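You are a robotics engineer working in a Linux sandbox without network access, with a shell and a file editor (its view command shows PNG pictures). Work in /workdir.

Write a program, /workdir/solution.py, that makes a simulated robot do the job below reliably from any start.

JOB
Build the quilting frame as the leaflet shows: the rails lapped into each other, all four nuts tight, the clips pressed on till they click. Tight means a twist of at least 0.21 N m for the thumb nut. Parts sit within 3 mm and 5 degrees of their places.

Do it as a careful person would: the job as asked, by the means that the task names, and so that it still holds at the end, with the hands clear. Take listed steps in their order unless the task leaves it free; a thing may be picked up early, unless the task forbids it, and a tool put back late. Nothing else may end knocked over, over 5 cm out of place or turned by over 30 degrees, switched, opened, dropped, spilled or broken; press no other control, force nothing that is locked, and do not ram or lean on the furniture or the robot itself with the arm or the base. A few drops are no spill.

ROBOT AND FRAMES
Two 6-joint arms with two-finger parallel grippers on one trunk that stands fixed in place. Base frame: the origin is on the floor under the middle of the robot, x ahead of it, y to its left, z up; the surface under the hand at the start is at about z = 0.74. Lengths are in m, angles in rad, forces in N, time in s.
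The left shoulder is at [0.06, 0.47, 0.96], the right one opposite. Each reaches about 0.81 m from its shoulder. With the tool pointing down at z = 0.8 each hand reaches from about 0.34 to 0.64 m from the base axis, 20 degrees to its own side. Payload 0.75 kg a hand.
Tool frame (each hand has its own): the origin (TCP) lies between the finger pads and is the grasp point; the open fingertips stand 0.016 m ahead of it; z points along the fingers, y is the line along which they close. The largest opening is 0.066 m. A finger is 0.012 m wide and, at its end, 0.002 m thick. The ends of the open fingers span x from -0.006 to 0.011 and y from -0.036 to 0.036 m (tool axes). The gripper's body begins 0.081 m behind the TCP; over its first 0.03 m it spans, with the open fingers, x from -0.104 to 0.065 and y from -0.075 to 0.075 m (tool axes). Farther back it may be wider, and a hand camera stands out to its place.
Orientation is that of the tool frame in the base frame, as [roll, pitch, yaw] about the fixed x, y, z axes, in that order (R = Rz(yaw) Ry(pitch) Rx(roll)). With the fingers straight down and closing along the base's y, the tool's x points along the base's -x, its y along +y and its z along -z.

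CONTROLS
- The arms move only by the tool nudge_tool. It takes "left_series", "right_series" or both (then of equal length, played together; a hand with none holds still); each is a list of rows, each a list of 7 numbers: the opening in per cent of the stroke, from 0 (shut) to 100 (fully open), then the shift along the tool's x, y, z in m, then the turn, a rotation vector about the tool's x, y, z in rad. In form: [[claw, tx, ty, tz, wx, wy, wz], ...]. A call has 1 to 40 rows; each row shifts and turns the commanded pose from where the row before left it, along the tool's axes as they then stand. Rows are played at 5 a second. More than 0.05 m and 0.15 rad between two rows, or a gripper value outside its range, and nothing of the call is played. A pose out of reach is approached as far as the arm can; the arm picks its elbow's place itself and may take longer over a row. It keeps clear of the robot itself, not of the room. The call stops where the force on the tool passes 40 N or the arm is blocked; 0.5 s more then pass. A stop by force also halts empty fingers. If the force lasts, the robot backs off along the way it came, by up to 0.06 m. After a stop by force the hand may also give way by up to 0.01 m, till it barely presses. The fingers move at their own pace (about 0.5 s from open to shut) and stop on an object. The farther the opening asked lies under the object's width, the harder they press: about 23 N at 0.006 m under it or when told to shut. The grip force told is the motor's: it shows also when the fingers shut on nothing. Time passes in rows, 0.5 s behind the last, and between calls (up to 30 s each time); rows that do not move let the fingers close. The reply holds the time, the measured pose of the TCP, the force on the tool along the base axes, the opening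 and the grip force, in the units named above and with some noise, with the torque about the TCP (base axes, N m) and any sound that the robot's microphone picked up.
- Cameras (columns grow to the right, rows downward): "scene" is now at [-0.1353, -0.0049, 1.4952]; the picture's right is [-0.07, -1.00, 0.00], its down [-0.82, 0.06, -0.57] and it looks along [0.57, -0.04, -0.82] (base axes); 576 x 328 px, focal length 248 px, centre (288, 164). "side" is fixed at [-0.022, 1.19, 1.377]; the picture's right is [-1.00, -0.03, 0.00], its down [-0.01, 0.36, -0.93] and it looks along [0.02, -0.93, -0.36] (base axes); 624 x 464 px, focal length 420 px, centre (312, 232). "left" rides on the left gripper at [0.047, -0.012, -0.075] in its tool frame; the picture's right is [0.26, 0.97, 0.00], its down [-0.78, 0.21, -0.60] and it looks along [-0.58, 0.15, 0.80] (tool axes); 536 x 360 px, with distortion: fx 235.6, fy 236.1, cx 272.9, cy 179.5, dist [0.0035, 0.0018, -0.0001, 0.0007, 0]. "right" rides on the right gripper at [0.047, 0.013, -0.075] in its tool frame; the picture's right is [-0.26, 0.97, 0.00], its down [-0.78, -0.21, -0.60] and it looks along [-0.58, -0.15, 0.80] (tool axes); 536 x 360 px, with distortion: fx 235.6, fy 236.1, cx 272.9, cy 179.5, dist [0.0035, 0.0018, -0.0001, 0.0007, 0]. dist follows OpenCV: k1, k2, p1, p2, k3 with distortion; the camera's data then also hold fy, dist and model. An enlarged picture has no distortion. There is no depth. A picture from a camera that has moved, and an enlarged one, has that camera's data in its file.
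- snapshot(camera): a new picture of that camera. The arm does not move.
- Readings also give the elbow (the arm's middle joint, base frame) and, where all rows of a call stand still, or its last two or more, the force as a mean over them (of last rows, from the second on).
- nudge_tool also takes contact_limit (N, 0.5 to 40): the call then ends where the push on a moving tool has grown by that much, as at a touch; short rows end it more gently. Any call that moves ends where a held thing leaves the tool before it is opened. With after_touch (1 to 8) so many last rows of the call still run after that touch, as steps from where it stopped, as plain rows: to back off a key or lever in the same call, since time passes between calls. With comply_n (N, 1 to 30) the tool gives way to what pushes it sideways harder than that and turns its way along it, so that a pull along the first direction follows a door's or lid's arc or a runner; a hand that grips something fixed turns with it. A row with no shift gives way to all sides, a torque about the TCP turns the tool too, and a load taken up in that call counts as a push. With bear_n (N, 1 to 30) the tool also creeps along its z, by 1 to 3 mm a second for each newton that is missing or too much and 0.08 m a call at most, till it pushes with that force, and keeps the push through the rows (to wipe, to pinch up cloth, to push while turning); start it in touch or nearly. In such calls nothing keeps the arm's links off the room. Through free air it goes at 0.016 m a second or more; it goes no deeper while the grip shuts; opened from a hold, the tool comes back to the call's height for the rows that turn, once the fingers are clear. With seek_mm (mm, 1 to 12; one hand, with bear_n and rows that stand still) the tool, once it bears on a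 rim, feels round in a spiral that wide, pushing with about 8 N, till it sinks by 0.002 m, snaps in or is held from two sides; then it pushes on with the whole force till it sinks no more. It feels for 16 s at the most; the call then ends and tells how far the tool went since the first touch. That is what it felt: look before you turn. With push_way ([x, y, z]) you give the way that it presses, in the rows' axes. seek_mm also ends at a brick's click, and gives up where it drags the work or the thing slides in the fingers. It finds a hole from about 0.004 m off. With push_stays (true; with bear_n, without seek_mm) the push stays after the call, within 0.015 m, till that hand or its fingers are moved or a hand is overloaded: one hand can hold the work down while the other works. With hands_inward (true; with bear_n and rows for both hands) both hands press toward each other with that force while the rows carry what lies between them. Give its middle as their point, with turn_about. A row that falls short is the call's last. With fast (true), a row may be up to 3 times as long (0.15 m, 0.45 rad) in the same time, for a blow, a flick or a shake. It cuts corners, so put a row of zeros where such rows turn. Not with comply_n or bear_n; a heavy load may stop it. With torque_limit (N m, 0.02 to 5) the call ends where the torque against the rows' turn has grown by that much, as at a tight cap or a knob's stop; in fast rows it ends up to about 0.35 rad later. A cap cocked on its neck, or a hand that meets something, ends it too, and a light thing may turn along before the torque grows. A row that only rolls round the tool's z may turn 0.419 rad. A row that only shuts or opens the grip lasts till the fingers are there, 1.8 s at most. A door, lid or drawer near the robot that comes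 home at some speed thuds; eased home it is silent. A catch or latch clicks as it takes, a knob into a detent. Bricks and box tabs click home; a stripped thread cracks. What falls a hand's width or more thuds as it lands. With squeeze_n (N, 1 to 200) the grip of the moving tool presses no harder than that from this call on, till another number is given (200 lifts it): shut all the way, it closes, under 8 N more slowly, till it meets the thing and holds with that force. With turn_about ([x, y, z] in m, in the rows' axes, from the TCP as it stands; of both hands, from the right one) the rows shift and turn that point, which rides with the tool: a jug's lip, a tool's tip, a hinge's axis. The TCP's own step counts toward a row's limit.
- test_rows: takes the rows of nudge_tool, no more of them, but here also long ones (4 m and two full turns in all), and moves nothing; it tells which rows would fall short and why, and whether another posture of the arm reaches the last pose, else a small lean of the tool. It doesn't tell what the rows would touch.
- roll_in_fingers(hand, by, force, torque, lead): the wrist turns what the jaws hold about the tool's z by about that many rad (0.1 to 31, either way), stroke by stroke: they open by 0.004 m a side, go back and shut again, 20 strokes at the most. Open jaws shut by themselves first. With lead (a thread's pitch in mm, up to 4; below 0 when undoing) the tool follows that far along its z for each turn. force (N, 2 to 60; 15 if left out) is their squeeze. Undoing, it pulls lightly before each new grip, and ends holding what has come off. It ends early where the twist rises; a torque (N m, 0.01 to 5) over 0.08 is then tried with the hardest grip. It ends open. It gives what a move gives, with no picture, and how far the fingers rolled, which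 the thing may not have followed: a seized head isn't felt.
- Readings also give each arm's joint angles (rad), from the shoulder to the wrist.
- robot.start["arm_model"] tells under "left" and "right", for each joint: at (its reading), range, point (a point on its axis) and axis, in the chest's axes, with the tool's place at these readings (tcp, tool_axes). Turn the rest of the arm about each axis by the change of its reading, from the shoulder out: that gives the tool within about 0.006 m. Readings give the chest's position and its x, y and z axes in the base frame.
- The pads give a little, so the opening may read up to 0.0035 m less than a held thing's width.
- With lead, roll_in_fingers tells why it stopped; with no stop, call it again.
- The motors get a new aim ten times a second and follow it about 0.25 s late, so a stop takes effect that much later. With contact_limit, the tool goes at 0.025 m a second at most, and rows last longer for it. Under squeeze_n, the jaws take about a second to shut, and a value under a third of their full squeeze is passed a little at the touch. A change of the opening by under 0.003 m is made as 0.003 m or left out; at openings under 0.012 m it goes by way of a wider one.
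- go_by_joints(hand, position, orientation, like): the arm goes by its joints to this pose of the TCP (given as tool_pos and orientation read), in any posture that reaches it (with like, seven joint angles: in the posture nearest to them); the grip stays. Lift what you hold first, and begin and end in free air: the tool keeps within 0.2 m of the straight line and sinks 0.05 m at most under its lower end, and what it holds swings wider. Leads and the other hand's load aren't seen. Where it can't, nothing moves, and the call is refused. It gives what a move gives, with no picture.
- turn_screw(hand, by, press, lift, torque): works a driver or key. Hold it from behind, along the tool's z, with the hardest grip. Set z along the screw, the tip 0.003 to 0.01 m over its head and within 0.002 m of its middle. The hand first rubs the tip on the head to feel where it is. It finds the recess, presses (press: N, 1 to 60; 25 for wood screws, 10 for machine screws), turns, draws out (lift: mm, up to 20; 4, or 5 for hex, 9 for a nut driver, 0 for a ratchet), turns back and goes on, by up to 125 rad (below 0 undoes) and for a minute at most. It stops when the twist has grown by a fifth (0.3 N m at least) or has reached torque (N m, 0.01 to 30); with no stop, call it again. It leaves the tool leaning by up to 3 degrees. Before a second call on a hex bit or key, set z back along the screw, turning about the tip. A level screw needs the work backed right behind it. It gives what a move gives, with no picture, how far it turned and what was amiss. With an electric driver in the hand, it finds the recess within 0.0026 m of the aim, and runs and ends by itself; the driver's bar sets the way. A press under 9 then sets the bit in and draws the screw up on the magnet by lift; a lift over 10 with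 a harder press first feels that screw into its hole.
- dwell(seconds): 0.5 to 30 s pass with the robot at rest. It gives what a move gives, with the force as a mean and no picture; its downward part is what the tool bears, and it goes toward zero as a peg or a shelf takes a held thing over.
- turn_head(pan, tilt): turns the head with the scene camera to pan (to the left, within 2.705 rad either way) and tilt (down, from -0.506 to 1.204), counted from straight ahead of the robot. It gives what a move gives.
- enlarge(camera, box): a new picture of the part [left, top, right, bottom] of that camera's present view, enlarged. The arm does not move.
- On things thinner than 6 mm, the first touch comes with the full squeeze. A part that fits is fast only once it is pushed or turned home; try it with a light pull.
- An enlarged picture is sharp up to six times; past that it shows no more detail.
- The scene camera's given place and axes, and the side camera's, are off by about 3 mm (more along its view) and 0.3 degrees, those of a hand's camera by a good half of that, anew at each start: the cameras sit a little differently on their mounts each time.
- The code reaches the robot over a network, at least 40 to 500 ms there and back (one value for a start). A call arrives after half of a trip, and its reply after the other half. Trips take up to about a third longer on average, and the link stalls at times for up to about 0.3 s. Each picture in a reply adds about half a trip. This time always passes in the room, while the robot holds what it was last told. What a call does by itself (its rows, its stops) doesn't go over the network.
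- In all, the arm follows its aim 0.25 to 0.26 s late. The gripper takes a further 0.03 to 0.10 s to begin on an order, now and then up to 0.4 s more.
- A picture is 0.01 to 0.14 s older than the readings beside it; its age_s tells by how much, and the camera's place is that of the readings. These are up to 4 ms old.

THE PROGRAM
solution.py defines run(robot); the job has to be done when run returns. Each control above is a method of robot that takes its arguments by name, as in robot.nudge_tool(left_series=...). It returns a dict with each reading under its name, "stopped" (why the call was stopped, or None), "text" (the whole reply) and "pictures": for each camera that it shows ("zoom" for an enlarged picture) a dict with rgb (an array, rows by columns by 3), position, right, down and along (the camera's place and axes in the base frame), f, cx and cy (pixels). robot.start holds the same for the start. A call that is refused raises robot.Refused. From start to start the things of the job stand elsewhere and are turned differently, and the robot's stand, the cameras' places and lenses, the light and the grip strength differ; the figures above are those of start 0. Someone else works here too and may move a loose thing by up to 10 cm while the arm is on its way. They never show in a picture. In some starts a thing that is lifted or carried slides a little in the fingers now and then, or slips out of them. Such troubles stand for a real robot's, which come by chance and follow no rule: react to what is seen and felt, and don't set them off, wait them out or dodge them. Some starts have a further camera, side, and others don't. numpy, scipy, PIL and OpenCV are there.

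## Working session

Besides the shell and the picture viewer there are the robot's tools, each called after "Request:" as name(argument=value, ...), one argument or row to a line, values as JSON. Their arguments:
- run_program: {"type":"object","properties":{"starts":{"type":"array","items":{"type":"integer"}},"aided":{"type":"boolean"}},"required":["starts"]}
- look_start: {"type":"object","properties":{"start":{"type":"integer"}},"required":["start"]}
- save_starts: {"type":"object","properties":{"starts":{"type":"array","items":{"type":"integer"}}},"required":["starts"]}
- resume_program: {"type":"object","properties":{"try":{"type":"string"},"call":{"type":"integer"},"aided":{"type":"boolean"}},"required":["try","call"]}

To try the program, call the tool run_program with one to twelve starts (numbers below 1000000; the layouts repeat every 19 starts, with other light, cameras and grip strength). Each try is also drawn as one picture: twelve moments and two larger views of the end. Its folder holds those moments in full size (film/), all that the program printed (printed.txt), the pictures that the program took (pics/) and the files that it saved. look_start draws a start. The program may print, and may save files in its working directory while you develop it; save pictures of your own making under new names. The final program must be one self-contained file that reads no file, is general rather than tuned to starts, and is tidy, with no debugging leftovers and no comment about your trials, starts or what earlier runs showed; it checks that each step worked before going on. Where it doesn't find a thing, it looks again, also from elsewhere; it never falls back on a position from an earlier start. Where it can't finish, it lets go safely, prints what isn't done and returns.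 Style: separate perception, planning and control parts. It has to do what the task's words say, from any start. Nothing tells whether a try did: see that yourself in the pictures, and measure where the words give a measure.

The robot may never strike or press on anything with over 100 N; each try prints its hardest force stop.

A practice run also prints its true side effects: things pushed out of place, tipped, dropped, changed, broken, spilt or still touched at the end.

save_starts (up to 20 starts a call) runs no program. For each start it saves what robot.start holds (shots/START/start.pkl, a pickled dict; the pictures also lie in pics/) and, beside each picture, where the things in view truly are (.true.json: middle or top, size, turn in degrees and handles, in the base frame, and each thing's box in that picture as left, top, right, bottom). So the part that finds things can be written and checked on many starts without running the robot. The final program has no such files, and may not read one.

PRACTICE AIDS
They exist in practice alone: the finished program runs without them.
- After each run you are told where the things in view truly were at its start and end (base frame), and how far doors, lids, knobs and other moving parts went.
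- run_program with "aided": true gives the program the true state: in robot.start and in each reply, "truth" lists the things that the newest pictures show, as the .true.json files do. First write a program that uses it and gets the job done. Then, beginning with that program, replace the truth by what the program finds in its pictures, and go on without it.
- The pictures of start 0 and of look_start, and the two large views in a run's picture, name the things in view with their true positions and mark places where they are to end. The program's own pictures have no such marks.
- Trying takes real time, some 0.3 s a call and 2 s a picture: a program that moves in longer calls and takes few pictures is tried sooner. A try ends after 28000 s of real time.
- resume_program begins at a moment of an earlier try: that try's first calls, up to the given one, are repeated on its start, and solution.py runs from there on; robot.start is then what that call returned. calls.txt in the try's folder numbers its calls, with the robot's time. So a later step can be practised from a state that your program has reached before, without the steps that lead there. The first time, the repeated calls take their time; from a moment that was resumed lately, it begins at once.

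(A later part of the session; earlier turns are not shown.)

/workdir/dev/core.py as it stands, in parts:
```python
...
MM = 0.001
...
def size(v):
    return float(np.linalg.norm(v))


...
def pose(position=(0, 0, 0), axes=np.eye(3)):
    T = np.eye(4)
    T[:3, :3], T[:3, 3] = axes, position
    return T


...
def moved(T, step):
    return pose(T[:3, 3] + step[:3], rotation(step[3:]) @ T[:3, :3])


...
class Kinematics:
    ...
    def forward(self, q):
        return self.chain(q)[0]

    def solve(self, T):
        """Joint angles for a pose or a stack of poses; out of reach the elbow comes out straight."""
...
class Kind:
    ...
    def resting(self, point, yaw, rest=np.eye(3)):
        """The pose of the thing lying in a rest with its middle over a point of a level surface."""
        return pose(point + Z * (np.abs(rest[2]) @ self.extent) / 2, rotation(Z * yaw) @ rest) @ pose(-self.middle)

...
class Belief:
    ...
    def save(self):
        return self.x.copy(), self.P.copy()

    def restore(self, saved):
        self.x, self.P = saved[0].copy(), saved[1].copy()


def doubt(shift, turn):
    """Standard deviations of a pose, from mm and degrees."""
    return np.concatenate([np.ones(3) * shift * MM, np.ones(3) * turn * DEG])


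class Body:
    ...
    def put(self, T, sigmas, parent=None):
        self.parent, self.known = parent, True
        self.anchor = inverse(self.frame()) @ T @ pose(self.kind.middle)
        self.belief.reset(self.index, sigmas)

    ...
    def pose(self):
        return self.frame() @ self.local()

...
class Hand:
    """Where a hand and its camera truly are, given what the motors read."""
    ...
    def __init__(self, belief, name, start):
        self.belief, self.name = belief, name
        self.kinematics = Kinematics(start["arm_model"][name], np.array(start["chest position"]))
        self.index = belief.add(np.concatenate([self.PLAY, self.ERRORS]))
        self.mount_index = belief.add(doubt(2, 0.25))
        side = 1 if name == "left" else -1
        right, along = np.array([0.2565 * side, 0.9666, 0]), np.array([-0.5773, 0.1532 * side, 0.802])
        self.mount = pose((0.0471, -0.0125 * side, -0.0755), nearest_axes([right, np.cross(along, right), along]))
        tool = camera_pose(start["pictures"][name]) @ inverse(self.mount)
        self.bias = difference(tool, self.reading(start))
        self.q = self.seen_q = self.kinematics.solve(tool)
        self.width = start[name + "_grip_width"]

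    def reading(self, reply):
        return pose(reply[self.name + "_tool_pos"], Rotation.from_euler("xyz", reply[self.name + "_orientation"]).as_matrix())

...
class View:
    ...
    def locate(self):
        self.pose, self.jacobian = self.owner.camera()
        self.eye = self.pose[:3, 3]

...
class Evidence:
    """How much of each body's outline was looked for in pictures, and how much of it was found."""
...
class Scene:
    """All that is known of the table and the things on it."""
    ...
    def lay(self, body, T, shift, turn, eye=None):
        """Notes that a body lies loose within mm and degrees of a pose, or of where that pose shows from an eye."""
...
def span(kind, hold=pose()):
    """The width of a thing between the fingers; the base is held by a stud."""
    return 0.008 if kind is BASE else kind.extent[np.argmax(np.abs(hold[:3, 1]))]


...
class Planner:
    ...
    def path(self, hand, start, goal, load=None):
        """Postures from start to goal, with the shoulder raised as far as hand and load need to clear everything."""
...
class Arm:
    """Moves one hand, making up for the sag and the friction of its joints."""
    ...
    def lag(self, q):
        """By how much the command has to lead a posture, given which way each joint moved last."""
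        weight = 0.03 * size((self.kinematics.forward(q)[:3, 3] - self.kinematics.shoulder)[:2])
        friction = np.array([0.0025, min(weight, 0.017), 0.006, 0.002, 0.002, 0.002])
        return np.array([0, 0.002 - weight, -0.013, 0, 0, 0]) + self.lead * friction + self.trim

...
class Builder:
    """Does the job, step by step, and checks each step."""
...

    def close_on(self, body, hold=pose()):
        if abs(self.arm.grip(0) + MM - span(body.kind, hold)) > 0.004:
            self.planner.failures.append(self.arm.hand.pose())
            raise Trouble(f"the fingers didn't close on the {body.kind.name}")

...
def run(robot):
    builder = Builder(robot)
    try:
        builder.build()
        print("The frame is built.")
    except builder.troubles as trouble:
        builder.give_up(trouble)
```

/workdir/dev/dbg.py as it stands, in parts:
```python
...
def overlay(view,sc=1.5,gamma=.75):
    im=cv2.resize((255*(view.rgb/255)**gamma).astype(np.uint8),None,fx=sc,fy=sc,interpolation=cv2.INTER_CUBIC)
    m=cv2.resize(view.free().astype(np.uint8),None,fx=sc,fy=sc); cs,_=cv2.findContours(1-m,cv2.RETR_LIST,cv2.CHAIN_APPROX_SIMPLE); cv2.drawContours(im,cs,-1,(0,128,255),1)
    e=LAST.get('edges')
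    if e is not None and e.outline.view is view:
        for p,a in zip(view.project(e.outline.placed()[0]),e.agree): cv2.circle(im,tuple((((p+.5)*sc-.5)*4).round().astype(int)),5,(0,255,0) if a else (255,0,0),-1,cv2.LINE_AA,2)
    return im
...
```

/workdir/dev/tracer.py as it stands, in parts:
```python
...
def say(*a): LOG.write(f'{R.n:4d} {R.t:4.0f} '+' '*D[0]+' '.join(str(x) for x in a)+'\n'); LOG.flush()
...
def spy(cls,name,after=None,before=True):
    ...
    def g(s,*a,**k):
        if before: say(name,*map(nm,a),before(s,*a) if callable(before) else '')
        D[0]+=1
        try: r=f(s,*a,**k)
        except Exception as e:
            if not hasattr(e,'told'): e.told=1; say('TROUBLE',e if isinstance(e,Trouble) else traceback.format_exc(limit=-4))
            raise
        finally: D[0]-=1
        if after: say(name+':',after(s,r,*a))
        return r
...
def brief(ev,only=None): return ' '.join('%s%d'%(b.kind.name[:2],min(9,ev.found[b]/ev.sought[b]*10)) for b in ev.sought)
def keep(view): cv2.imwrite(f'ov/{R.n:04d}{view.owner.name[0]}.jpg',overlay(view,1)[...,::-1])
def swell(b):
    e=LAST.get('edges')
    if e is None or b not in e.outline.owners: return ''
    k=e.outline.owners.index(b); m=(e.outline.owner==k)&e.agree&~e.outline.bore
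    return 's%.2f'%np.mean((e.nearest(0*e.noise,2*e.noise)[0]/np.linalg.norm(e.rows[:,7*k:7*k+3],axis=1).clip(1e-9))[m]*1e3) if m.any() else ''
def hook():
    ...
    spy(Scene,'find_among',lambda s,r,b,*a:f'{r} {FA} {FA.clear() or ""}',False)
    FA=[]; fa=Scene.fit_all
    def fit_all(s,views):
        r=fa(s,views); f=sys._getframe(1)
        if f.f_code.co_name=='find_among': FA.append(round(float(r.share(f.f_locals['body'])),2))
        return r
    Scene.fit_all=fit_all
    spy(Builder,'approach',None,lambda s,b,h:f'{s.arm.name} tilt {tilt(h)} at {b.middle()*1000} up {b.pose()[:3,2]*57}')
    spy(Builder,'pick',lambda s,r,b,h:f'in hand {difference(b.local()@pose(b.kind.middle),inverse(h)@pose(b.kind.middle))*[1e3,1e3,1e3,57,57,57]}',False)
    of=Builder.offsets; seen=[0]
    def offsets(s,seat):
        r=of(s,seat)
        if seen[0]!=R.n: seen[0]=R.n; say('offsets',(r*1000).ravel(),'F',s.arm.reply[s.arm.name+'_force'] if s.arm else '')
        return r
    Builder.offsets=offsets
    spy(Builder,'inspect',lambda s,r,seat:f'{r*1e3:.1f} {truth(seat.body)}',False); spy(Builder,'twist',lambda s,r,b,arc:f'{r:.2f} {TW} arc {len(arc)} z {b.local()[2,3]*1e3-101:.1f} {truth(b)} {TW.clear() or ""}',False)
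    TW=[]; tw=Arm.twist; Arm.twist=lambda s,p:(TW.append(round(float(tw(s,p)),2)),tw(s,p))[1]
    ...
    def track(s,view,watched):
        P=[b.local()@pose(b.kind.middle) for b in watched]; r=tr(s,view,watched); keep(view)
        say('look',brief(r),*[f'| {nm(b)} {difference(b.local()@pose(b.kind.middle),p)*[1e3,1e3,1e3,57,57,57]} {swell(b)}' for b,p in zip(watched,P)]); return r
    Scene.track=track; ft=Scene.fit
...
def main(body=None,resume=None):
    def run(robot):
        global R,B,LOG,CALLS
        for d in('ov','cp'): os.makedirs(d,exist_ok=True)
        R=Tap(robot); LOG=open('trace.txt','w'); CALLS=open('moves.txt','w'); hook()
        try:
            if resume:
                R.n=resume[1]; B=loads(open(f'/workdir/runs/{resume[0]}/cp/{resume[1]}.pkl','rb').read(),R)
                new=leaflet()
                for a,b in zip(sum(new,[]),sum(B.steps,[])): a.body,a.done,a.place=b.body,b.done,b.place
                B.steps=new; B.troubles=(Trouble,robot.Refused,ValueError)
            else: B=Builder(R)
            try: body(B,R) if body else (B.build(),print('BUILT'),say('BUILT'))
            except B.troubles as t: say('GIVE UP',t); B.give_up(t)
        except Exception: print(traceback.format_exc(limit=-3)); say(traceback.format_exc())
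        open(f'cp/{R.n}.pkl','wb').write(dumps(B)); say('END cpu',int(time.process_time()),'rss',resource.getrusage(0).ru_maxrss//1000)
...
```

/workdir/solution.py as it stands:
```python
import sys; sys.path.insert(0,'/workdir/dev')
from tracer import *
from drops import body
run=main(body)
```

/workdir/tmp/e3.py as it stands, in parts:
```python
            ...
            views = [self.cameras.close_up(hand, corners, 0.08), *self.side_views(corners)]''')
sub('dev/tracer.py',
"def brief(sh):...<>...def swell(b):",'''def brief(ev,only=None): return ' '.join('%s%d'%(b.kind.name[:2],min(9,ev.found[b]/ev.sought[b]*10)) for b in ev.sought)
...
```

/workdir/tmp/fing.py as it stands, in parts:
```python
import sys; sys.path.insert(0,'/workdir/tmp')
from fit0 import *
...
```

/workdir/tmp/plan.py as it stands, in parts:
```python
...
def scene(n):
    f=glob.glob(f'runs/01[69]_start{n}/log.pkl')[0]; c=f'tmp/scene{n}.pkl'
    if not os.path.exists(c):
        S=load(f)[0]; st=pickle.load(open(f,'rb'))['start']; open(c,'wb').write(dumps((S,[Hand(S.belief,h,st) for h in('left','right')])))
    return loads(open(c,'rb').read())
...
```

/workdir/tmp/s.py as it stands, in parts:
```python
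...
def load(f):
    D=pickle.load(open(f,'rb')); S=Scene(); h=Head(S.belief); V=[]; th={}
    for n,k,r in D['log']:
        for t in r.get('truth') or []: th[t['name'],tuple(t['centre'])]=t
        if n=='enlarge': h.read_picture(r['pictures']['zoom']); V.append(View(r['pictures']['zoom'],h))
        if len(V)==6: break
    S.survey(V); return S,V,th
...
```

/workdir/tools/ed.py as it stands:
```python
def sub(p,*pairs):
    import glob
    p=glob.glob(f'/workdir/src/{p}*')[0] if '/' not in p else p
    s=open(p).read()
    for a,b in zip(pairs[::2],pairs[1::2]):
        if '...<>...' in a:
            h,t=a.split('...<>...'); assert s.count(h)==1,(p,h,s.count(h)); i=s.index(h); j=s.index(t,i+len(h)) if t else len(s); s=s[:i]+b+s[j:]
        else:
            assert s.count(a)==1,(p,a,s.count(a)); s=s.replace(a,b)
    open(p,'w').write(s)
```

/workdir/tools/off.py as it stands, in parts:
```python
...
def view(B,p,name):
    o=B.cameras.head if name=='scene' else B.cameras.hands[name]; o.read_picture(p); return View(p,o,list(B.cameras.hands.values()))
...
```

```bash
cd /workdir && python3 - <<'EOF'
import sys; sys.path.insert(0,'tools')
from ed import sub
sub('dev/tracer.py',"def swell(b):...<>...def hook():",'''def safe(f,*a):
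    try: return f(*a)
    except Exception as e: return f'LOGBUG {e!r}'
''',
" {swell(b)}","","before(s,*a) if callable","safe(before,s,*a) if callable","say(name+':',after(s,r,*a))","say(name+':',safe(after,s,r,*a))",
"def keep(view): cv2.imwrite(f'ov/{R.n:04d}{view.owner.name[0]}.jpg',overlay(view,1)[...,::-1])","def keep(view): safe(lambda:cv2.imwrite(f'ov/{R.n:04d}{view.owner.name[0]}.jpg',overlay(view,1)[...,::-1]))")
EOF
cat > tmp/smoke.py <<'EOF'
"""runs solution.py against a fake robot: the pictures are old ones and every fit is taken as perfect; finds typos only"""
import sys,os,pickle,glob,shutil; sys.path[:0]=['/workdir/dev','/workdir/tmp','/workdir']
import numpy as np
from plan import scene
import core; from core import *
n=int(sys.argv[1]); luck=float(sys.argv[2]) if len(sys.argv)>2 else 0; lay=int(sys.argv[3]) if len(sys.argv)>3 else 0
D=pickle.load(open(glob.glob(f'/workdir/runs/01[69]_start{lay}/log.pkl')[0],'rb')); S0=scene(lay)[0]; rng=np.random.default_rng(n)
d=f'/tmp/smoke_start{n}'; shutil.rmtree(d,ignore_errors=True); os.makedirs(d); os.chdir(d)
def frames():
    f=sys._getframe(1)
    while f: yield f; f=f.f_back
def local(fn,name): return next((f.f_locals[name] for f in frames() if f.f_code.co_name==fn and name in f.f_locals),None)
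class Fake:
    class Refused(Exception): pass
    def __init__(s):
        s.start=D['start']; s.r={k:v for k,v in s.start.items() if k not in('pictures','truth')}; s.r['stopped']=None; s.r['text']=''
        s.H={h:Hand(Belief(),h,s.start) for h in('left','right')}; s.cmd={h:H.kinematics.forward(H.q) for h,H in s.H.items()}; s.T=dict(s.cmd); s.t=0; s.shut=dict(left=0,right=0)
    def reply(s,**k):
        for h,H in s.H.items():
            s.T[h]=H.kinematics.forward(H.kinematics.solve(s.cmd[h])-(local('play','arm').lag(local('play','arm').aim) if 0 else 0)); T=moved(s.T[h],-H.bias)
            s.r[h+'_tool_pos']=T[:3,3].round(5).tolist(); s.r[h+'_orientation']=Rotation.from_matrix(T[:3,:3]).as_euler('xyz').tolist()
            tw=local('twist','twists'); s.r[h+'_torque']=[0,0,.05*len(tw) if tw else .2*(rng.random()<.4)*(local('twist','poses') is None)]; s.r[h+'_force']=[0,0,0]
        s.t+=.3; return dict(s.r,time_s=s.t,text='heard: snap' if local('press','idle') is not None and rng.random()<.3 else '',**k)
    def nudge_tool(s,**k):
        for h in s.H:
            for row in k.get(h+'_series',[]):
                assert size(row[1:4])<=.05 and size(row[4:])<=.15 and 0<=row[0]<=100.0,row
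                s.cmd[h]=s.cmd[h]@moved(pose(),np.array(row[1:])); s.t+=.2; b=local('close_on','body')
                if row[0]: s.r[h+'_grip_width']=row[0]*.00066
                elif not s.shut[h]: s.r[h+'_grip_width']=span(b.kind,local('close_on','hold'))-MM if b else 0
                s.shut[h]=not row[0]
        return s.reply()
    def go_by_joints(s,hand,position,orientation,like): s.cmd[hand]=pose(position,Rotation.from_euler('xyz',orientation).as_matrix()); return s.reply()
    def turn_head(s,**k): return s.reply()
    def snapshot(s,camera,name=None):
        p=dict(s.start['pictures'][camera])
        if camera in s.H: T=s.T[camera]@s.H[camera].mount; p.update(position=T[:3,3],right=T[:3,0],down=T[:3,1],along=T[:3,2])
        return s.reply(pictures={name or camera:p})
    def enlarge(s,camera,box): return s.snapshot(camera,'zoom')
Arm.lag=lambda s,q:np.zeros(6)
fv=core.fit_view
def fit_view(belief,view,bodies,*a):
    if rng.random()<.1: x=belief.save(); fv(belief,view,bodies,*a); belief.restore(x); view.locate()
    belief.P*=.5; e=Evidence()
    for b in bodies: e.sought[b]=20.; e.found[b]=19.*(hash((id(view),id(b),view.eye[0]))%1000>=luck*1000)
    return e
core.fit_view=fit_view
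def furniture(s,o):
    s.table,s.trays,s.easel=S0.table,S0.trays,S0.easel
    for a,b in zip([s.base,*s.parts],[S0.base,*S0.parts]): a.put(b.pose(),doubt(1,1))
Scene.find_furniture=furniture; se=Scene.search
def search(s,views,fallen=True):
    s.base.known=True
    for a,b in zip(s.parts,S0.parts):
        if not a.known and rng.random()<.6: s.lay(a,a.kind.resting(b.pose()[:3,3],rng.uniform(0,6)*(a.kind.extent[0]<.1),a.kind.rests[rng.integers(len(a.kind.rests))*(a.kind.extent[0]<.1)]),1,1); a.doubtful=True
Scene.search=search; rc=Scene.reconsider
def reconsider(s,b,*v): T=b.pose(); rc(s,b,*v); b.put(T,doubt(1,1)); return True
Scene.reconsider=reconsider; of=Builder.offsets
Builder.offsets=lambda s,seat:of(s,seat)+Z*.008*(rng.random()<10*luck)
import solution; solution.run(Fake())
if os.path.exists('trace.txt'): os.system('grep -A6 "LOGBUG\\|Traceback" trace.txt | head -20; grep -o "TROUBLE.*" trace.txt | sort | uniq -c; tail -1 trace.txt')
EOF
(timeout 560 python3 tmp/smoke.py 1 0.0 2>&1 | tail -25) & (timeout 560 python3 tmp/smoke.py 5 0.02 2>&1 | tail -25); wait
```

```text
  56  116 Traceback (most recent call last):
  File "/workdir/dev/tracer.py", line 107, in run
    try: body(B,R) if body else (B.build(),print('BUILT'),say('BUILT'))
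         ~~~~^^^^^
  File "/workdir/dev/drops.py", line 21, in body
    B.persist(B.get_bearings); B.persist(B.bring_base_near,heading(B.base.pose()[:3,0])); bad=[]
                               ~~~~~~~~~^^^^^^^^^^^^^^^^^^^^^^^^^^^^^^^^^^^^^^^^^^^^^^^^
      1 TROUBLE the base isn't seen where it should be
  56  116 END cpu 4 rss 176
Traceback (most recent call last):
  File "/workdir/dev/drops.py", line 21, in body
    B.persist(B.get_bearings); B.persist(B.bring_base_near,heading(B.base.pose()[:3,0])); bad=[]
                               ~~~~~~~~~^^^^^^^^^^^^^^^^^^^^^^^^^^^^^^^^^^^^^^^^^^^^^^^^
  File "/workdir/dev/core.py", line 2111, in persist
    self.recover()
    ~~~~~~~~~~~~^^
  File "/workdir/dev/tracer.py", line 92, in cp
    b=getattr(a[0],'body',None)
              ~^^^
IndexError: tuple index out of range

 112  202 bring_over leg@[-110.   75.] 
 114  207  look ba9 lo9 lo9 sh9 sh9 le9 le9 le9 le9 cl9 cl9 cl9 cl9 th9 th9 th9 th9 wa9 wa9 wa9 wa9 | leg7 [0. 0. 0. 0. 0. 0.]
 115  208  look ba9 lo9 lo9 sh9 sh9 le9 le9 le9 le9 cl9 cl9 cl9 cl9 th9 th9 th9 th9 wa9 wa9 wa9 wa9 | base0 [0. 0. 0. 0. 0. 0.]
 116  208  look ba9 lo9 lo9 sh9 sh9 le9 le9 le9 le9 cl9 cl9 cl9 cl9 th9 th9 th9 th9 wa9 wa9 wa9 wa9
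 116  208 put_on leg@[-110.   75.] 
 116  208  offsets [  9.3  11.1 116. ] F [0, 0, 0]
--
 141  232  pick: LOGBUG TypeError('hook.<locals>.<lambda>() takes 4 positional arguments but 5 were given')
 141  232 bring_over leg@[110. -75.] 
 143  236  look ba9 lo9 lo9 sh9 sh9 le9 le9 le9 le9 cl9 cl9 cl9 cl9 th9 th9 th9 th9 wa9 wa9 wa9 wa9 | leg8 [0. 0. 0. 0. 0. 0.]
 144  236  look ba9 lo9 lo9 sh9 sh9 le9 le9 le9 le9 cl9 cl9 cl9 cl9 th9 th9 th9 th9 wa9 wa9 wa9 wa9 | base0 [0. 0. 0. 0. 0. 0.]
      1 TROUBLE the thumb nut has left the fingers
 502  671 END cpu 23 rss 176
Traceback (most recent call last):
  File "/workdir/dev/tracer.py", line 107, in run
    try: body(B,R) if body else (B.build(),print('BUILT'),say('BUILT'))
         ~~~~^^^^^
  File "/workdir/dev/drops.py", line 27, in body
    if a or B.held: B.recover()
                    ~~~~~~~~~^^
  File "/workdir/dev/tracer.py", line 92, in cp
    b=getattr(a[0],'body',None)
              ~^^^
IndexError: tuple index out of range
```

```bash
cd /workdir && python3 - <<'EOF'
import sys; sys.path.insert(0,'tools')
from ed import sub
sub('dev/tracer.py',"            b=getattr(a[0],'body',None)\n","","lambda s,r,b,h:f'in hand","lambda s,r,b,hand,h:f'in hand")
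sub('tmp/smoke.py','grep -A6 "LOGBUG\\\\|Traceback" trace.txt | head -20;','grep LOGBUG trace.txt | head -3; grep -A12 "TROUBLE Traceback" trace.txt | head -14;')
EOF
(for a in "1 0" "2 0.01" "3 0.03"; do timeout 180 python3 tmp/smoke.py $a 2>&1 | tail -25; done) > tmp/o1 & (for a in "5 0.02" "4 0.04" "0 0.05"; do timeout 180 python3 tmp/smoke.py $a 2>&1 | tail -25; done) > tmp/o2; wait; cat tmp/o1 tmp/o2 | cut -c1-150
```

```text
      1 TROUBLE the clip has left the fingers
      1 TROUBLE the thumb nut has left the fingers
 975 1253 END cpu 40 rss 178
BUILT []
      1 TROUBLE the clip has left the fingers
      1 TROUBLE the leg has left the fingers
      2 TROUBLE the leg isn't seen where it should be
1016 1254 END cpu 39 rss 179
BUILT []
      1 TROUBLE the clip has left the fingers
      1 TROUBLE the leg has swung in the fingers
      1 TROUBLE the short rail isn't seen where it should be
      1 TROUBLE the thumb nut isn't seen where it should be
      1 TROUBLE the washer has left the fingers
      1 TROUBLE the washer has swung in the fingers
      1 TROUBLE the washer isn't seen where it should be
1133 1387 END cpu 48 rss 182
BUILT []
      1 TROUBLE the clip has swung in the fingers
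      3 TROUBLE the clip isn't seen where it should be
      1 TROUBLE the leg has left the fingers
      2 TROUBLE the leg has swung in the fingers
      3 TROUBLE the leg isn't seen where it should be
      1 TROUBLE the long rail has left the fingers
      1 TROUBLE the thumb nut isn't seen where it should be
1318 1714 END cpu 63 rss 182
BUILT []
      1 TROUBLE the clip has swung in the fingers
      1 TROUBLE the leg has swung in the fingers
      1 TROUBLE the leg isn't seen where it should be
      1 TROUBLE the short rail has left the fingers
      1 TROUBLE the thumb nut has left the fingers
      1 TROUBLE the washer has swung in the fingers
1314 1549 END cpu 57 rss 180
BUILT []
      2 TROUBLE the base isn't seen where it should be
      2 TROUBLE the clip isn't seen where it should be
      1 TROUBLE the leg has left the fingers
      2 TROUBLE the leg has swung in the fingers
      1 TROUBLE the leg isn't seen where it should be
      1 TROUBLE the long rail isn't seen where it should be
      1 TROUBLE the thumb nut has left the fingers
      1 TROUBLE the thumb nut isn't seen where it should be
      1 TROUBLE the washer isn't seen where it should be
1328 1606 END cpu 52 rss 180
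BUILT []
```

Request:
run_program(
  starts=[4,16,10,6,8,14,15,0,1,3,5,7],
  aided=true,
)

```text
start 4: the program ran to its end; ended at 1485 s after 822 calls; force stops 0; side effects: none; picture: runs/031_start4/film.png
truly, at the start (base frame, m): frame base middle [0.543, 0.01, 0.797], turned -171.0 degrees; long rail middle [0.555, 0.206, 0.757], turned -12.0 degrees; short rail middle [0.578, 0.312, 0.757], turned -12.0 degrees; long rail middle [0.566, 0.259, 0.757], turned -12.0 degrees; short rail middle [0.589, 0.365, 0.757], turned -12.0 degrees; turned leg middle [0.648, -0.227, 0.778], turned 30.0 degrees; washer middle [0.512, -0.219, 0.757], turned -90.0 degrees; turned leg middle [0.662, -0.273, 0.778], turned -90.0 degrees; washer middle [0.512, -0.273, 0.757], turned -90.0 degrees; turned leg middle [0.632, -0.328, 0.778], turned -44.0 degrees; washer middle [0.512, -0.327, 0.757], turned -90.0 degrees; turned leg middle [0.625, -0.385, 0.778], turned 98.0 degrees; washer middle [0.512, -0.381, 0.757], turned -90.0 degrees; thumb nut middle [0.594, -0.205, 0.756], turned -163.0 degrees; quilt clip middle [0.437, -0.219, 0.756], turned 0.0 degrees; thumb nut middle [0.587, -0.273, 0.756], turned -90.0 degrees
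truly, at the end (base frame, m): frame base middle [0.448, -0.074, 0.797], turned -178.0 degrees; long rail middle [0.446, 0.002, 0.829], turned 2.0 degrees; short rail middle [0.339, -0.077, 0.829], turned -88.0 degrees; long rail middle [0.452, -0.148, 0.829], turned -178.0 degrees; short rail middle [0.559, -0.069, 0.829], turned -88.0 degrees; turned leg middle [0.341, -0.153, 0.79], turned 115.0 degrees; washer middle [0.556, 0.005, 0.838], turned -117.0 degrees; turned leg middle [0.555, 0.006, 0.79], turned -90.0 degrees; washer middle [0.561, -0.145, 0.838], turned -122.0 degrees; turned leg middle [0.561, -0.144, 0.79], turned 18.0 degrees; washer middle [0.336, -0.003, 0.838], turned -50.0 degrees; turned leg middle [0.336, -0.002, 0.79], turned 138.0 degrees; washer middle [0.341, -0.153, 0.838], turned -46.0 degrees; thumb nut middle [0.601, -0.178, 0.752], turned -169.0 degrees; quilt clip middle [0.452, -0.148, 0.831], turned 2.0 degrees; thumb nut middle [0.588, -0.273, 0.756], turned -90.0 degrees
BUILT ['thumb nut@[110.  75.]']

start 16: the program ran to its end; ended at 1894 s after 1261 calls; force stops 0; side effects: none; picture: runs/031_start16/film.png
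truly, at the start (base frame, m): frame base middle [0.491, 0.046, 0.797], turned 17.0 degrees; long rail middle [0.538, 0.234, 0.757], turned -3.0 degrees; short rail middle [0.542, 0.342, 0.757], turned -3.0 degrees; long rail middle [0.54, 0.288, 0.757], turned -3.0 degrees; short rail middle [0.477, 0.404, 0.757], turned 173.0 degrees; turned leg middle [0.591, -0.149, 0.778], turned -7.0 degrees; washer middle [0.462, -0.169, 0.757], turned -90.0 degrees; turned leg middle [0.612, -0.223, 0.778], turned -90.0 degrees; washer middle [0.462, -0.223, 0.757], turned -90.0 degrees; turned leg middle [0.636, -0.299, 0.778], turned -81.0 degrees; washer middle [0.462, -0.277, 0.757], turned -90.0 degrees; turned leg middle [0.591, -0.334, 0.778], turned -105.0 degrees; washer middle [0.462, -0.331, 0.757], turned -90.0 degrees; thumb nut middle [0.542, -0.157, 0.756], turned -170.0 degrees; quilt clip middle [0.365, -0.165, 0.756], turned 146.0 degrees; thumb nut middle [0.537, -0.223, 0.756], turned -90.0 degrees
truly, at the end (base frame, m): frame base middle [0.398, -0.022, 0.797], turned 4.0 degrees; long rail middle [0.393, 0.052, 0.829], turned 5.0 degrees; short rail middle [0.508, -0.013, 0.829], turned -86.0 degrees; long rail middle [0.405, -0.097, 0.829], turned -175.0 degrees; short rail middle [0.289, -0.031, 0.829], turned 94.0 degrees; turned leg middle [0.502, 0.061, 0.79], turned -44.0 degrees; washer middle [0.502, 0.061, 0.838], turned -168.0 degrees; turned leg middle [0.295, -0.106, 0.79], turned -18.0 degrees; washer middle [0.513, -0.088, 0.838], turned -24.0 degrees; turned leg middle [0.283, 0.044, 0.79], turned -46.0 degrees; washer middle [0.283, 0.043, 0.838], turned -44.0 degrees; turned leg middle [0.514, -0.088, 0.79], turned -71.0 degrees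; washer middle [0.295, -0.106, 0.838], turned -57.0 degrees; thumb nut middle [0.502, 0.061, 0.849], turned 180.0 degrees; quilt clip middle [0.393, 0.052, 0.831], turned 5.0 degrees; thumb nut middle [0.514, -0.089, 0.856], turned -57.0 degrees
BUILT []

start 10: the program ran to its end; ended at 1849 s after 1175 calls; force stops 2, the hardest at 49 N; side effects: none; picture: runs/031_start10/film.png
truly, at the start (base frame, m): frame base middle [0.55, -0.004, 0.797], turned -103.0 degrees; long rail middle [0.596, 0.22, 0.757], turned 3.0 degrees; short rail middle [0.591, 0.328, 0.757], turned 3.0 degrees; long rail middle [0.593, 0.274, 0.757], turned 3.0 degrees; short rail middle [0.588, 0.382, 0.757], turned 3.0 degrees; turned leg middle [0.662, -0.219, 0.778], turned -90.0 degrees; washer middle [0.512, -0.219, 0.757], turned -90.0 degrees; turned leg middle [0.685, -0.275, 0.778], turned -115.0 degrees; washer middle [0.512, -0.273, 0.757], turned -90.0 degrees; turned leg middle [0.689, -0.337, 0.778], turned -70.0 degrees; washer middle [0.512, -0.327, 0.757], turned -90.0 degrees; turned leg middle [0.676, -0.407, 0.778], turned -132.0 degrees; washer middle [0.512, -0.381, 0.757], turned -90.0 degrees; thumb nut middle [0.587, -0.219, 0.756], turned -90.0 degrees; quilt clip middle [0.451, -0.22, 0.756], turned -133.0 degrees; thumb nut middle [0.587, -0.273, 0.756], turned -90.0 degrees
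truly, at the end (base frame, m): frame base middle [0.426, -0.028, 0.797], turned -92.0 degrees; long rail middle [0.501, -0.03, 0.829], turned -92.0 degrees; short rail middle [0.429, 0.082, 0.829], turned -2.0 degrees; long rail middle [0.351, -0.025, 0.829], turned -92.0 degrees; short rail middle [0.423, -0.137, 0.829], turned 178.0 degrees; turned leg middle [0.504, 0.079, 0.79], turned 2.0 degrees; washer middle [0.354, 0.085, 0.838], turned -120.0 degrees; turned leg middle [0.498, -0.14, 0.79], turned -87.0 degrees; washer middle [0.347, -0.135, 0.838], turned -62.0 degrees; turned leg middle [0.348, -0.135, 0.79], turned -65.0 degrees; washer middle [0.504, 0.08, 0.838], turned -111.0 degrees; turned leg middle [0.354, 0.085, 0.79], turned -75.0 degrees; washer middle [0.496, -0.14, 0.838], turned -62.0 degrees; thumb nut middle [0.504, 0.08, 0.849], turned 162.0 degrees; quilt clip middle [0.423, -0.137, 0.83], turned 178.0 degrees; thumb nut middle [0.354, 0.085, 0.856], turned -14.0 degrees
BUILT ['thumb nut@[-110.   75.]']

start 6: the program ran to its end; ended at 1868 s after 1099 calls; force stops 0; side effects: none; picture: runs/031_start6/film.png
truly, at the start (base frame, m): frame base middle [0.425, 0.049, 0.797], turned 103.0 degrees; long rail middle [0.4, 0.249, 0.757], turned 0.0 degrees; short rail middle [0.4, 0.357, 0.757], turned 0.0 degrees; long rail middle [0.4, 0.303, 0.757], turned 0.0 degrees; short rail middle [0.467, 0.439, 0.757], turned 176.0 degrees; turned leg middle [0.512, -0.169, 0.778], turned -90.0 degrees; washer middle [0.362, -0.169, 0.757], turned -90.0 degrees; turned leg middle [0.512, -0.223, 0.778], turned -90.0 degrees; washer middle [0.362, -0.223, 0.757], turned -90.0 degrees; turned leg middle [0.535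, -0.288, 0.778], turned 156.0 degrees; washer middle [0.362, -0.277, 0.757], turned -90.0 degrees; turned leg middle [0.488, -0.327, 0.778], turned -18.0 degrees; washer middle [0.362, -0.331, 0.757], turned -90.0 degrees; thumb nut middle [0.437, -0.169, 0.756], turned -90.0 degrees; quilt clip middle [0.296, -0.148, 0.756], turned -32.0 degrees; thumb nut middle [0.418, -0.216, 0.756], turned -139.0 degrees
truly, at the end (base frame, m): frame base middle [0.336, 0.011, 0.797], turned 75.0 degrees; long rail middle [0.409, -0.008, 0.829], turned -105.0 degrees; short rail middle [0.308, -0.095, 0.829], turned 165.0 degrees; long rail middle [0.264, 0.03, 0.829], turned -105.0 degrees; short rail middle [0.365, 0.117, 0.829], turned 165.0 degrees; turned leg middle [0.438, 0.098, 0.79], turned -154.0 degrees; washer middle [0.437, 0.098, 0.838], turned -154.0 degrees; turned leg middle [0.293, 0.136, 0.79], turned -84.0 degrees; washer middle [0.292, 0.137, 0.838], turned -128.0 degrees; turned leg middle [0.236, -0.076, 0.79], turned 12.0 degrees; washer middle [0.381, -0.115, 0.838], turned -73.0 degrees; turned leg middle [0.381, -0.115, 0.79], turned 11.0 degrees; washer middle [0.236, -0.076, 0.838], turned -55.0 degrees; thumb nut middle [0.441, -0.208, 0.756], turned -97.0 degrees; quilt clip middle [0.308, -0.095, 0.83], turned -15.0 degrees; thumb nut middle [0.419, -0.226, 0.756], turned -138.0 degrees
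BUILT ['thumb nut@[-110.   75.]']

start 8: the program ran to its end; ended at 1943 s after 1270 calls; force stops 0; side effects: none; picture: runs/031_start8/film.png
truly, at the start (base frame, m): frame base middle [0.522, 0.046, 0.797], turned 99.0 degrees; long rail middle [0.45, 0.251, 0.757], turned -1.0 degrees; short rail middle [0.452, 0.359, 0.757], turned -1.0 degrees; long rail middle [0.451, 0.305, 0.757], turned -1.0 degrees; short rail middle [0.42, 0.415, 0.757], turned -6.0 degrees; turned leg middle [0.537, -0.146, 0.778], turned -171.0 degrees; washer middle [0.414, -0.168, 0.757], turned -90.0 degrees; turned leg middle [0.564, -0.221, 0.778], turned -90.0 degrees; washer middle [0.414, -0.222, 0.757], turned -90.0 degrees; turned leg middle [0.564, -0.275, 0.778], turned -90.0 degrees; washer middle [0.414, -0.276, 0.757], turned -90.0 degrees; turned leg middle [0.565, -0.329, 0.778], turned -90.0 degrees; washer middle [0.415, -0.33, 0.757], turned -90.0 degrees; thumb nut middle [0.489, -0.167, 0.756], turned -90.0 degrees; quilt clip middle [0.339, -0.168, 0.756], turned 0.0 degrees; thumb nut middle [0.489, -0.221, 0.756], turned -90.0 degrees
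truly, at the end (base frame, m): frame base middle [0.326, 0.019, 0.797], turned 89.0 degrees; long rail middle [0.401, 0.019, 0.829], turned -91.0 degrees; short rail middle [0.325, -0.09, 0.829], turned -1.0 degrees; long rail middle [0.251, 0.021, 0.829], turned -91.0 degrees; short rail middle [0.327, 0.129, 0.829], turned -1.0 degrees; turned leg middle [0.25, -0.09, 0.79], turned 65.0 degrees; washer middle [0.402, 0.128, 0.838], turned -126.0 degrees; turned leg middle [0.403, 0.129, 0.79], turned 27.0 degrees; washer middle [0.253, 0.13, 0.838], turned -112.0 degrees; turned leg middle [0.252, 0.13, 0.79], turned -57.0 degrees; washer middle [0.251, -0.09, 0.838], turned -55.0 degrees; turned leg middle [0.4, -0.091, 0.79], turned -64.0 degrees; washer middle [0.4, -0.091, 0.838], turned -66.0 degrees; thumb nut middle [0.403, 0.128, 0.849], turned -106.0 degrees; quilt clip middle [0.325, -0.09, 0.83], turned -1.0 degrees; thumb nut middle [0.253, 0.13, 0.856], turned -2.0 degrees
BUILT []

start 14: the program ran to its end; ended at 2006 s after 1390 calls; force stops 0; side effects: none; picture: runs/031_start14/film.png
truly, at the start (base frame, m): frame base middle [0.597, -0.114, 0.797], turned 80.0 degrees; long rail middle [0.555, 0.079, 0.757], turned -179.0 degrees; short rail middle [0.53, 0.207, 0.757], turned -1.0 degrees; long rail middle [0.529, 0.153, 0.757], turned -1.0 degrees; short rail middle [0.59, 0.288, 0.757], turned -165.0 degrees; turned leg middle [0.647, -0.325, 0.778], turned 11.0 degrees; washer middle [0.513, -0.319, 0.757], turned -90.0 degrees; turned leg middle [0.663, -0.373, 0.778], turned -90.0 degrees; washer middle [0.513, -0.373, 0.757], turned -90.0 degrees; turned leg middle [0.628, -0.42, 0.778], turned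 -92.0 degrees; washer middle [0.513, -0.427, 0.757], turned -90.0 degrees; turned leg middle [0.663, -0.481, 0.778], turned -90.0 degrees; washer middle [0.513, -0.481, 0.757], turned -90.0 degrees; thumb nut middle [0.577, -0.309, 0.756], turned -61.0 degrees; quilt clip middle [0.459, -0.32, 0.756], turned -84.0 degrees; thumb nut middle [0.588, -0.373, 0.756], turned -90.0 degrees
truly, at the end (base frame, m): frame base middle [0.441, -0.113, 0.797], turned 91.0 degrees; long rail middle [0.367, -0.114, 0.829], turned 91.0 degrees; short rail middle [0.443, -0.223, 0.829], turned -179.0 degrees; long rail middle [0.516, -0.113, 0.829], turned -89.0 degrees; short rail middle [0.44, -0.003, 0.829], turned -179.0 degrees; turned leg middle [0.518, -0.222, 0.79], turned 44.0 degrees; washer middle [0.365, -0.004, 0.838], turned -51.0 degrees; turned leg middle [0.368, -0.223, 0.79], turned -172.0 degrees; washer middle [0.515, -0.003, 0.838], turned -116.0 degrees; turned leg middle [0.365, -0.004, 0.79], turned -34.0 degrees; washer middle [0.368, -0.224, 0.838], turned -60.0 degrees; turned leg middle [0.515, -0.002, 0.79], turned -52.0 degrees; washer middle [0.518, -0.223, 0.838], turned -59.0 degrees; thumb nut middle [0.515, -0.002, 0.849], turned -82.0 degrees; quilt clip middle [0.44, -0.003, 0.83], turned 180.0 degrees; thumb nut middle [0.365, -0.004, 0.856], turned -40.0 degrees
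BUILT []

start 15: the program ran to its end; ended at 2101 s after 1408 calls; force stops 20, the hardest at 91 N; side effects: none; picture: runs/031_start15/film.png
truly, at the start (base frame, m): frame base middle [0.567, -0.118, 0.797], turned -5.0 degrees; long rail middle [0.593, 0.077, 0.757], turned 1.0 degrees; short rail middle [0.632, 0.275, 0.757], turned 108.0 degrees; long rail middle [0.541, 0.148, 0.757], turned 1.0 degrees; short rail middle [0.458, 0.273, 0.757], turned -157.0 degrees; turned leg middle [0.656, -0.303, 0.778], turned -151.0 degrees; washer middle [0.512, -0.319, 0.757], turned -90.0 degrees; turned leg middle [0.646, -0.375, 0.778], turned -9.0 degrees; washer middle [0.512, -0.373, 0.757], turned -90.0 degrees; turned leg middle [0.688, -0.436, 0.778], turned 5.0 degrees; washer middle [0.513, -0.427, 0.757], turned -90.0 degrees; turned leg middle [0.611, -0.488, 0.778], turned 7.0 degrees; washer middle [0.513, -0.481, 0.757], turned -90.0 degrees; thumb nut middle [0.587, -0.319, 0.756], turned -90.0 degrees; quilt clip middle [0.438, -0.319, 0.756], turned 0.0 degrees; thumb nut middle [0.587, -0.373, 0.756], turned -90.0 degrees
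truly, at the end (base frame, m): frame base middle [0.462, -0.138, 0.797], turned -6.0 degrees; long rail middle [0.454, -0.212, 0.829], turned 174.0 degrees; short rail middle [0.571, -0.15, 0.829], turned 84.0 degrees; long rail middle [0.47, -0.064, 0.829], turned -6.0 degrees; short rail middle [0.353, -0.127, 0.829], turned 84.0 degrees; turned leg middle [0.58, -0.075, 0.79], turned -125.0 degrees; washer middle [0.345, -0.201, 0.838], turned -25.0 degrees; turned leg middle [0.361, -0.052, 0.79], turned 33.0 degrees; washer middle [0.361, -0.052, 0.838], turned 1.0 degrees; turned leg middle [0.345, -0.201, 0.79], turned -13.0 degrees; washer middle [0.564, -0.224, 0.838], turned -76.0 degrees; turned leg middle [0.563, -0.224, 0.79], turned 49.0 degrees; washer middle [0.579, -0.076, 0.838], turned -98.0 degrees; thumb nut middle [0.579, -0.075, 0.849], turned -125.0 degrees; quilt clip middle [0.454, -0.212, 0.831], turned -6.0 degrees; thumb nut middle [0.361, -0.052, 0.856], turned -48.0 degrees
BUILT ['clip@[-110.    0.]']

start 0: the program ran to its end; ended at 1544 s after 1090 calls; force stops 0; side effects: none; picture: runs/031_start0/film.png
truly, at the start (base frame, m): frame base middle [0.5, -0.099, 0.797], turned -17.0 degrees; long rail middle [0.536, 0.098, 0.757], turned 4.0 degrees; short rail middle [0.528, 0.206, 0.757], turned 4.0 degrees; long rail middle [0.532, 0.152, 0.757], turned 4.0 degrees; short rail middle [0.524, 0.26, 0.757], turned 4.0 degrees; turned leg middle [0.594, -0.307, 0.778], turned 92.0 degrees; turned leg middle [0.6, -0.36, 0.778], turned 92.0 degrees; washer middle [0.462, -0.373, 0.757], turned -90.0 degrees; turned leg middle [0.628, -0.423, 0.778], turned 119.0 degrees; washer middle [0.462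, -0.427, 0.757], turned -90.0 degrees; turned leg middle [0.587, -0.504, 0.778], turned 117.0 degrees; washer middle [0.462, -0.481, 0.757], turned -90.0 degrees; thumb nut middle [0.517, -0.318, 0.756], turned -76.0 degrees; quilt clip middle [0.369, -0.292, 0.756], turned 112.0 degrees; thumb nut middle [0.537, -0.373, 0.756], turned -90.0 degrees; quilt clip middle [0.387, -0.373, 0.756], turned 0.0 degrees
truly, at the end (base frame, m): frame base middle [0.415, -0.107, 0.797], turned -8.0 degrees; long rail middle [0.406, -0.181, 0.829], turned -8.0 degrees; short rail middle [0.307, -0.092, 0.829], turned -98.0 degrees; long rail middle [0.426, -0.032, 0.829], turned -8.0 degrees; short rail middle [0.525, -0.122, 0.83], turned -98.0 degrees; turned leg middle [0.534, -0.048, 0.79], turned 136.0 degrees; washer middle [0.535, -0.048, 0.838], turned -136.0 degrees; turned leg middle [0.514, -0.197, 0.79], turned 98.0 degrees; washer middle [0.514, -0.197, 0.84], turned -119.0 degrees; turned leg middle [0.296, -0.166, 0.79], turned 100.0 degrees; washer middle [0.296, -0.166, 0.838], turned -45.0 degrees; turned leg middle [0.317, -0.018, 0.79], turned 175.0 degrees; washer middle [0.316, -0.018, 0.838], turned -17.0 degrees; thumb nut middle [0.316, -0.018, 0.856], turned -41.0 degrees; quilt clip middle [0.525, -0.122, 0.831], turned 82.0 degrees; thumb nut middle [0.534, -0.048, 0.849], turned -18.0 degrees
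BUILT []

start 1: the program ran to its end; ended at 2192 s after 1294 calls; force stops 1, the hardest at 40 N; side effects: none; picture: runs/031_start1/film.png
truly, at the start (base frame, m): frame base middle [0.429, -0.015, 0.797], turned 2.0 degrees; long rail middle [0.42, 0.212, 0.757], turned -1.0 degrees; short rail middle [0.378, 0.32, 0.757], turned 0.0 degrees; long rail middle [0.378, 0.266, 0.757], turned 0.0 degrees; short rail middle [0.318, 0.405, 0.757], turned 162.0 degrees; turned leg middle [0.513, -0.219, 0.778], turned -90.0 degrees; washer middle [0.363, -0.219, 0.757], turned -90.0 degrees; turned leg middle [0.513, -0.273, 0.778], turned -90.0 degrees; washer middle [0.363, -0.273, 0.757], turned -90.0 degrees; turned leg middle [0.513, -0.327, 0.778], turned -90.0 degrees; washer middle [0.363, -0.327, 0.757], turned -90.0 degrees; turned leg middle [0.512, -0.406, 0.778], turned -120.0 degrees; washer middle [0.363, -0.381, 0.757], turned -90.0 degrees; thumb nut middle [0.438, -0.219, 0.756], turned -90.0 degrees; quilt clip middle [0.308, -0.199, 0.756], turned -143.0 degrees; thumb nut middle [0.438, -0.273, 0.756], turned -90.0 degrees
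truly, at the end (base frame, m): frame base middle [0.348, -0.017, 0.797], turned 3.0 degrees; long rail middle [0.352, -0.091, 0.829], turned 3.0 degrees; short rail middle [0.458, -0.011, 0.829], turned -87.0 degrees; long rail middle [0.344, 0.058, 0.829], turned 3.0 degrees; short rail middle [0.238, -0.023, 0.829], turned -87.0 degrees; turned leg middle [0.453, 0.063, 0.79], turned -105.0 degrees; washer middle [0.453, 0.064, 0.838], turned -155.0 degrees; turned leg middle [0.462, -0.086, 0.79], turned -67.0 degrees; washer middle [0.234, 0.052, 0.838], turned -129.0 degrees; turned leg middle [0.234, 0.051, 0.79], turned -27.0 degrees; washer middle [0.461, -0.086, 0.838], turned -150.0 degrees; turned leg middle [0.242, -0.099, 0.79], turned -66.0 degrees; washer middle [0.243, -0.098, 0.838], turned -48.0 degrees; thumb nut middle [0.454, 0.064, 0.849], turned 163.0 degrees; quilt clip middle [0.352, -0.091, 0.831], turned -177.0 degrees; thumb nut middle [0.234, 0.051, 0.856], turned -66.0 degrees
BUILT []

start 3: the program ran to its end; ended at 1731 s after 1147 calls; force stops 0; side effects: none; picture: runs/031_start3/film.png
truly, at the start (base frame, m): frame base middle [0.535, -0.056, 0.797], turned -13.0 degrees; long rail middle [0.505, 0.149, 0.757], turned -11.0 degrees; short rail middle [0.526, 0.255, 0.757], turned -11.0 degrees; long rail middle [0.515, 0.202, 0.757], turned -11.0 degrees; short rail middle [0.459, 0.339, 0.757], turned 167.0 degrees; turned leg middle [0.612, -0.269, 0.778], turned -90.0 degrees; washer middle [0.462, -0.269, 0.757], turned -90.0 degrees; turned leg middle [0.612, -0.323, 0.778], turned -90.0 degrees; washer middle [0.462, -0.323, 0.757], turned -90.0 degrees; turned leg middle [0.631,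 -0.384, 0.778], turned -63.0 degrees; washer middle [0.462, -0.377, 0.757], turned -90.0 degrees; turned leg middle [0.612, -0.431, 0.778], turned -90.0 degrees; washer middle [0.462, -0.431, 0.757], turned -90.0 degrees; thumb nut middle [0.568, -0.252, 0.756], turned -67.0 degrees; quilt clip middle [0.387, -0.269, 0.756], turned 0.0 degrees; thumb nut middle [0.516, -0.301, 0.756], turned -32.0 degrees
truly, at the end (base frame, m): frame base middle [0.417, -0.1, 0.797], turned -4.0 degrees; long rail middle [0.424, -0.025, 0.829], turned -4.0 degrees; short rail middle [0.308, -0.091, 0.829], turned -94.0 degrees; long rail middle [0.412, -0.174, 0.829], turned 176.0 degrees; short rail middle [0.527, -0.108, 0.829], turned -95.0 degrees; turned leg middle [0.314, -0.017, 0.79], turned -57.0 degrees; washer middle [0.302, -0.166, 0.838], turned 7.0 degrees; turned leg middle [0.532, -0.033, 0.79], turned -121.0 degrees; washer middle [0.533, -0.033, 0.838], turned -124.0 degrees; turned leg middle [0.302, -0.166, 0.79], turned -12.0 degrees; washer middle [0.521, -0.183, 0.838], turned -121.0 degrees; turned leg middle [0.522, -0.183, 0.79], turned -57.0 degrees; washer middle [0.313, -0.016, 0.838], turned -33.0 degrees; thumb nut middle [0.533, -0.034, 0.849], turned -87.0 degrees; quilt clip middle [0.412, -0.174, 0.831], turned -4.0 degrees; thumb nut middle [0.314, -0.016, 0.856], turned 8.0 degrees
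BUILT []

start 5: the program ran to its end; ended at 512 s after 309 calls; force stops 0; side effects: none; picture: runs/031_start5/film.png
truly, at the start (base frame, m): frame base middle [0.421, -0.103, 0.797], turned -81.0 degrees; long rail middle [0.401, 0.117, 0.757], turned 10.0 degrees; short rail middle [0.383, 0.223, 0.757], turned 10.0 degrees; long rail middle [0.392, 0.17, 0.757], turned 10.0 degrees; short rail middle [0.375, 0.277, 0.757], turned 10.0 degrees; turned leg middle [0.543, -0.32, 0.778], turned -73.0 degrees; washer middle [0.362, -0.319, 0.757], turned -90.0 degrees; turned leg middle [0.512, -0.373, 0.778], turned -90.0 degrees; washer middle [0.362, -0.373, 0.757], turned -90.0 degrees; turned leg middle [0.512, -0.427, 0.778], turned -90.0 degrees; washer middle [0.362, -0.427, 0.757], turned -90.0 degrees; turned leg middle [0.544, -0.476, 0.778], turned 60.0 degrees; washer middle [0.362, -0.481, 0.757], turned -90.0 degrees; thumb nut middle [0.487, -0.311, 0.756], turned -105.0 degrees; quilt clip middle [0.284, -0.306, 0.756], turned 75.0 degrees; thumb nut middle [0.468, -0.364, 0.756], turned 27.0 degrees
truly, at the end (base frame, m): frame base middle [0.421, -0.103, 0.797], turned -81.0 degrees; long rail middle [0.401, 0.117, 0.757], turned 10.0 degrees; short rail middle [0.383, 0.223, 0.757], turned 10.0 degrees; long rail middle [0.392, 0.17, 0.757], turned 10.0 degrees; short rail middle [0.375, 0.277, 0.757], turned 10.0 degrees; turned leg middle [0.576, -0.314, 0.756], turned -108.0 degrees; washer middle [0.367, -0.314, 0.757], turned -90.0 degrees; turned leg middle [0.512, -0.2, 0.79], turned -85.0 degrees; washer middle [0.368, -0.369, 0.757], turned -90.0 degrees; turned leg middle [0.331, -0.006, 0.79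], turned -53.0 degrees; turned leg middle [0.479, 0.017, 0.79], turned 87.0 degrees; thumb nut middle [0.492, -0.306, 0.756], turned -105.0 degrees; quilt clip middle [0.289, -0.302, 0.756], turned 76.0 degrees; thumb nut middle [0.473, -0.359, 0.756], turned 27.0 degrees; quilt clip middle [0.293, -0.369, 0.756], turned 1.0 degrees; thumb nut middle [0.443, -0.422, 0.756], turned -90.0 degrees
Stopped: ['leg@[110. -75.]']. Not done: 1 x leg, 2 x long rail, 2 x short rail, 4 x washer, 4 x thumb nut, 4 x clip

start 7: the program ran to its end; ended at 1109 s after 550 calls; force stops 0; side effects: none; picture: runs/031_start7/film.png
truly, at the start (base frame, m): frame base middle [0.395, -0.081, 0.797], turned 5.0 degrees; long rail middle [0.407, 0.162, 0.757], turned -9.0 degrees; short rail middle [0.425, 0.268, 0.757], turned -9.0 degrees; long rail middle [0.416, 0.215, 0.757], turned -9.0 degrees; short rail middle [0.434, 0.322, 0.757], turned -9.0 degrees; turned leg middle [0.514, -0.261, 0.778], turned -93.0 degrees; washer middle [0.364, -0.252, 0.757], turned -93.0 degrees; turned leg middle [0.511, -0.314, 0.778], turned -93.0 degrees; washer middle [0.361, -0.306, 0.757], turned -93.0 degrees; turned leg middle [0.534, -0.378, 0.778], turned 49.0 degrees; washer middle [0.358, -0.36, 0.757], turned -93.0 degrees; turned leg middle [0.456, -0.41, 0.778], turned -82.0 degrees; washer middle [0.354, -0.413, 0.757], turned -93.0 degrees; thumb nut middle [0.439, -0.256, 0.756], turned -93.0 degrees; quilt clip middle [0.274, -0.247, 0.756], turned -62.0 degrees; thumb nut middle [0.436, -0.31, 0.756], turned -93.0 degrees
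truly, at the end (base frame, m): frame base middle [0.421, -0.087, 0.797], turned 5.0 degrees; long rail middle [0.415, -0.012, 0.829], turned 5.0 degrees; short rail middle [0.53, -0.078, 0.829], turned -85.0 degrees; long rail middle [0.427, -0.161, 0.829], turned -175.0 degrees; short rail middle [0.426, -0.541, 0.753], turned -98.0 degrees; turned leg middle [0.525, -0.003, 0.79], turned -124.0 degrees; washer middle [0.364, -0.252, 0.757], turned -93.0 degrees; turned leg middle [0.305, -0.022, 0.79], turned -46.0 degrees; turned leg middle [0.317, -0.17, 0.79], turned 94.0 degrees; turned leg middle [0.537, -0.152, 0.79], turned -60.0 degrees; thumb nut middle [0.439, -0.256, 0.756], turned -93.0 degrees; quilt clip middle [0.274, -0.247, 0.756], turned -62.0 degrees; thumb nut middle [0.436, -0.31, 0.756], turned -93.0 degrees; quilt clip middle [0.286, -0.301, 0.756], turned -3.0 degrees; thumb nut middle [0.433, -0.364, 0.756], turned -93.0 degrees; quilt clip middle [0.283, -0.355, 0.756], turned -3.0 degrees
Stopped: ['short rail@[110.  -0.]']. Not done: 2 x short rail, 4 x washer, 4 x thumb nut, 4 x clip
```

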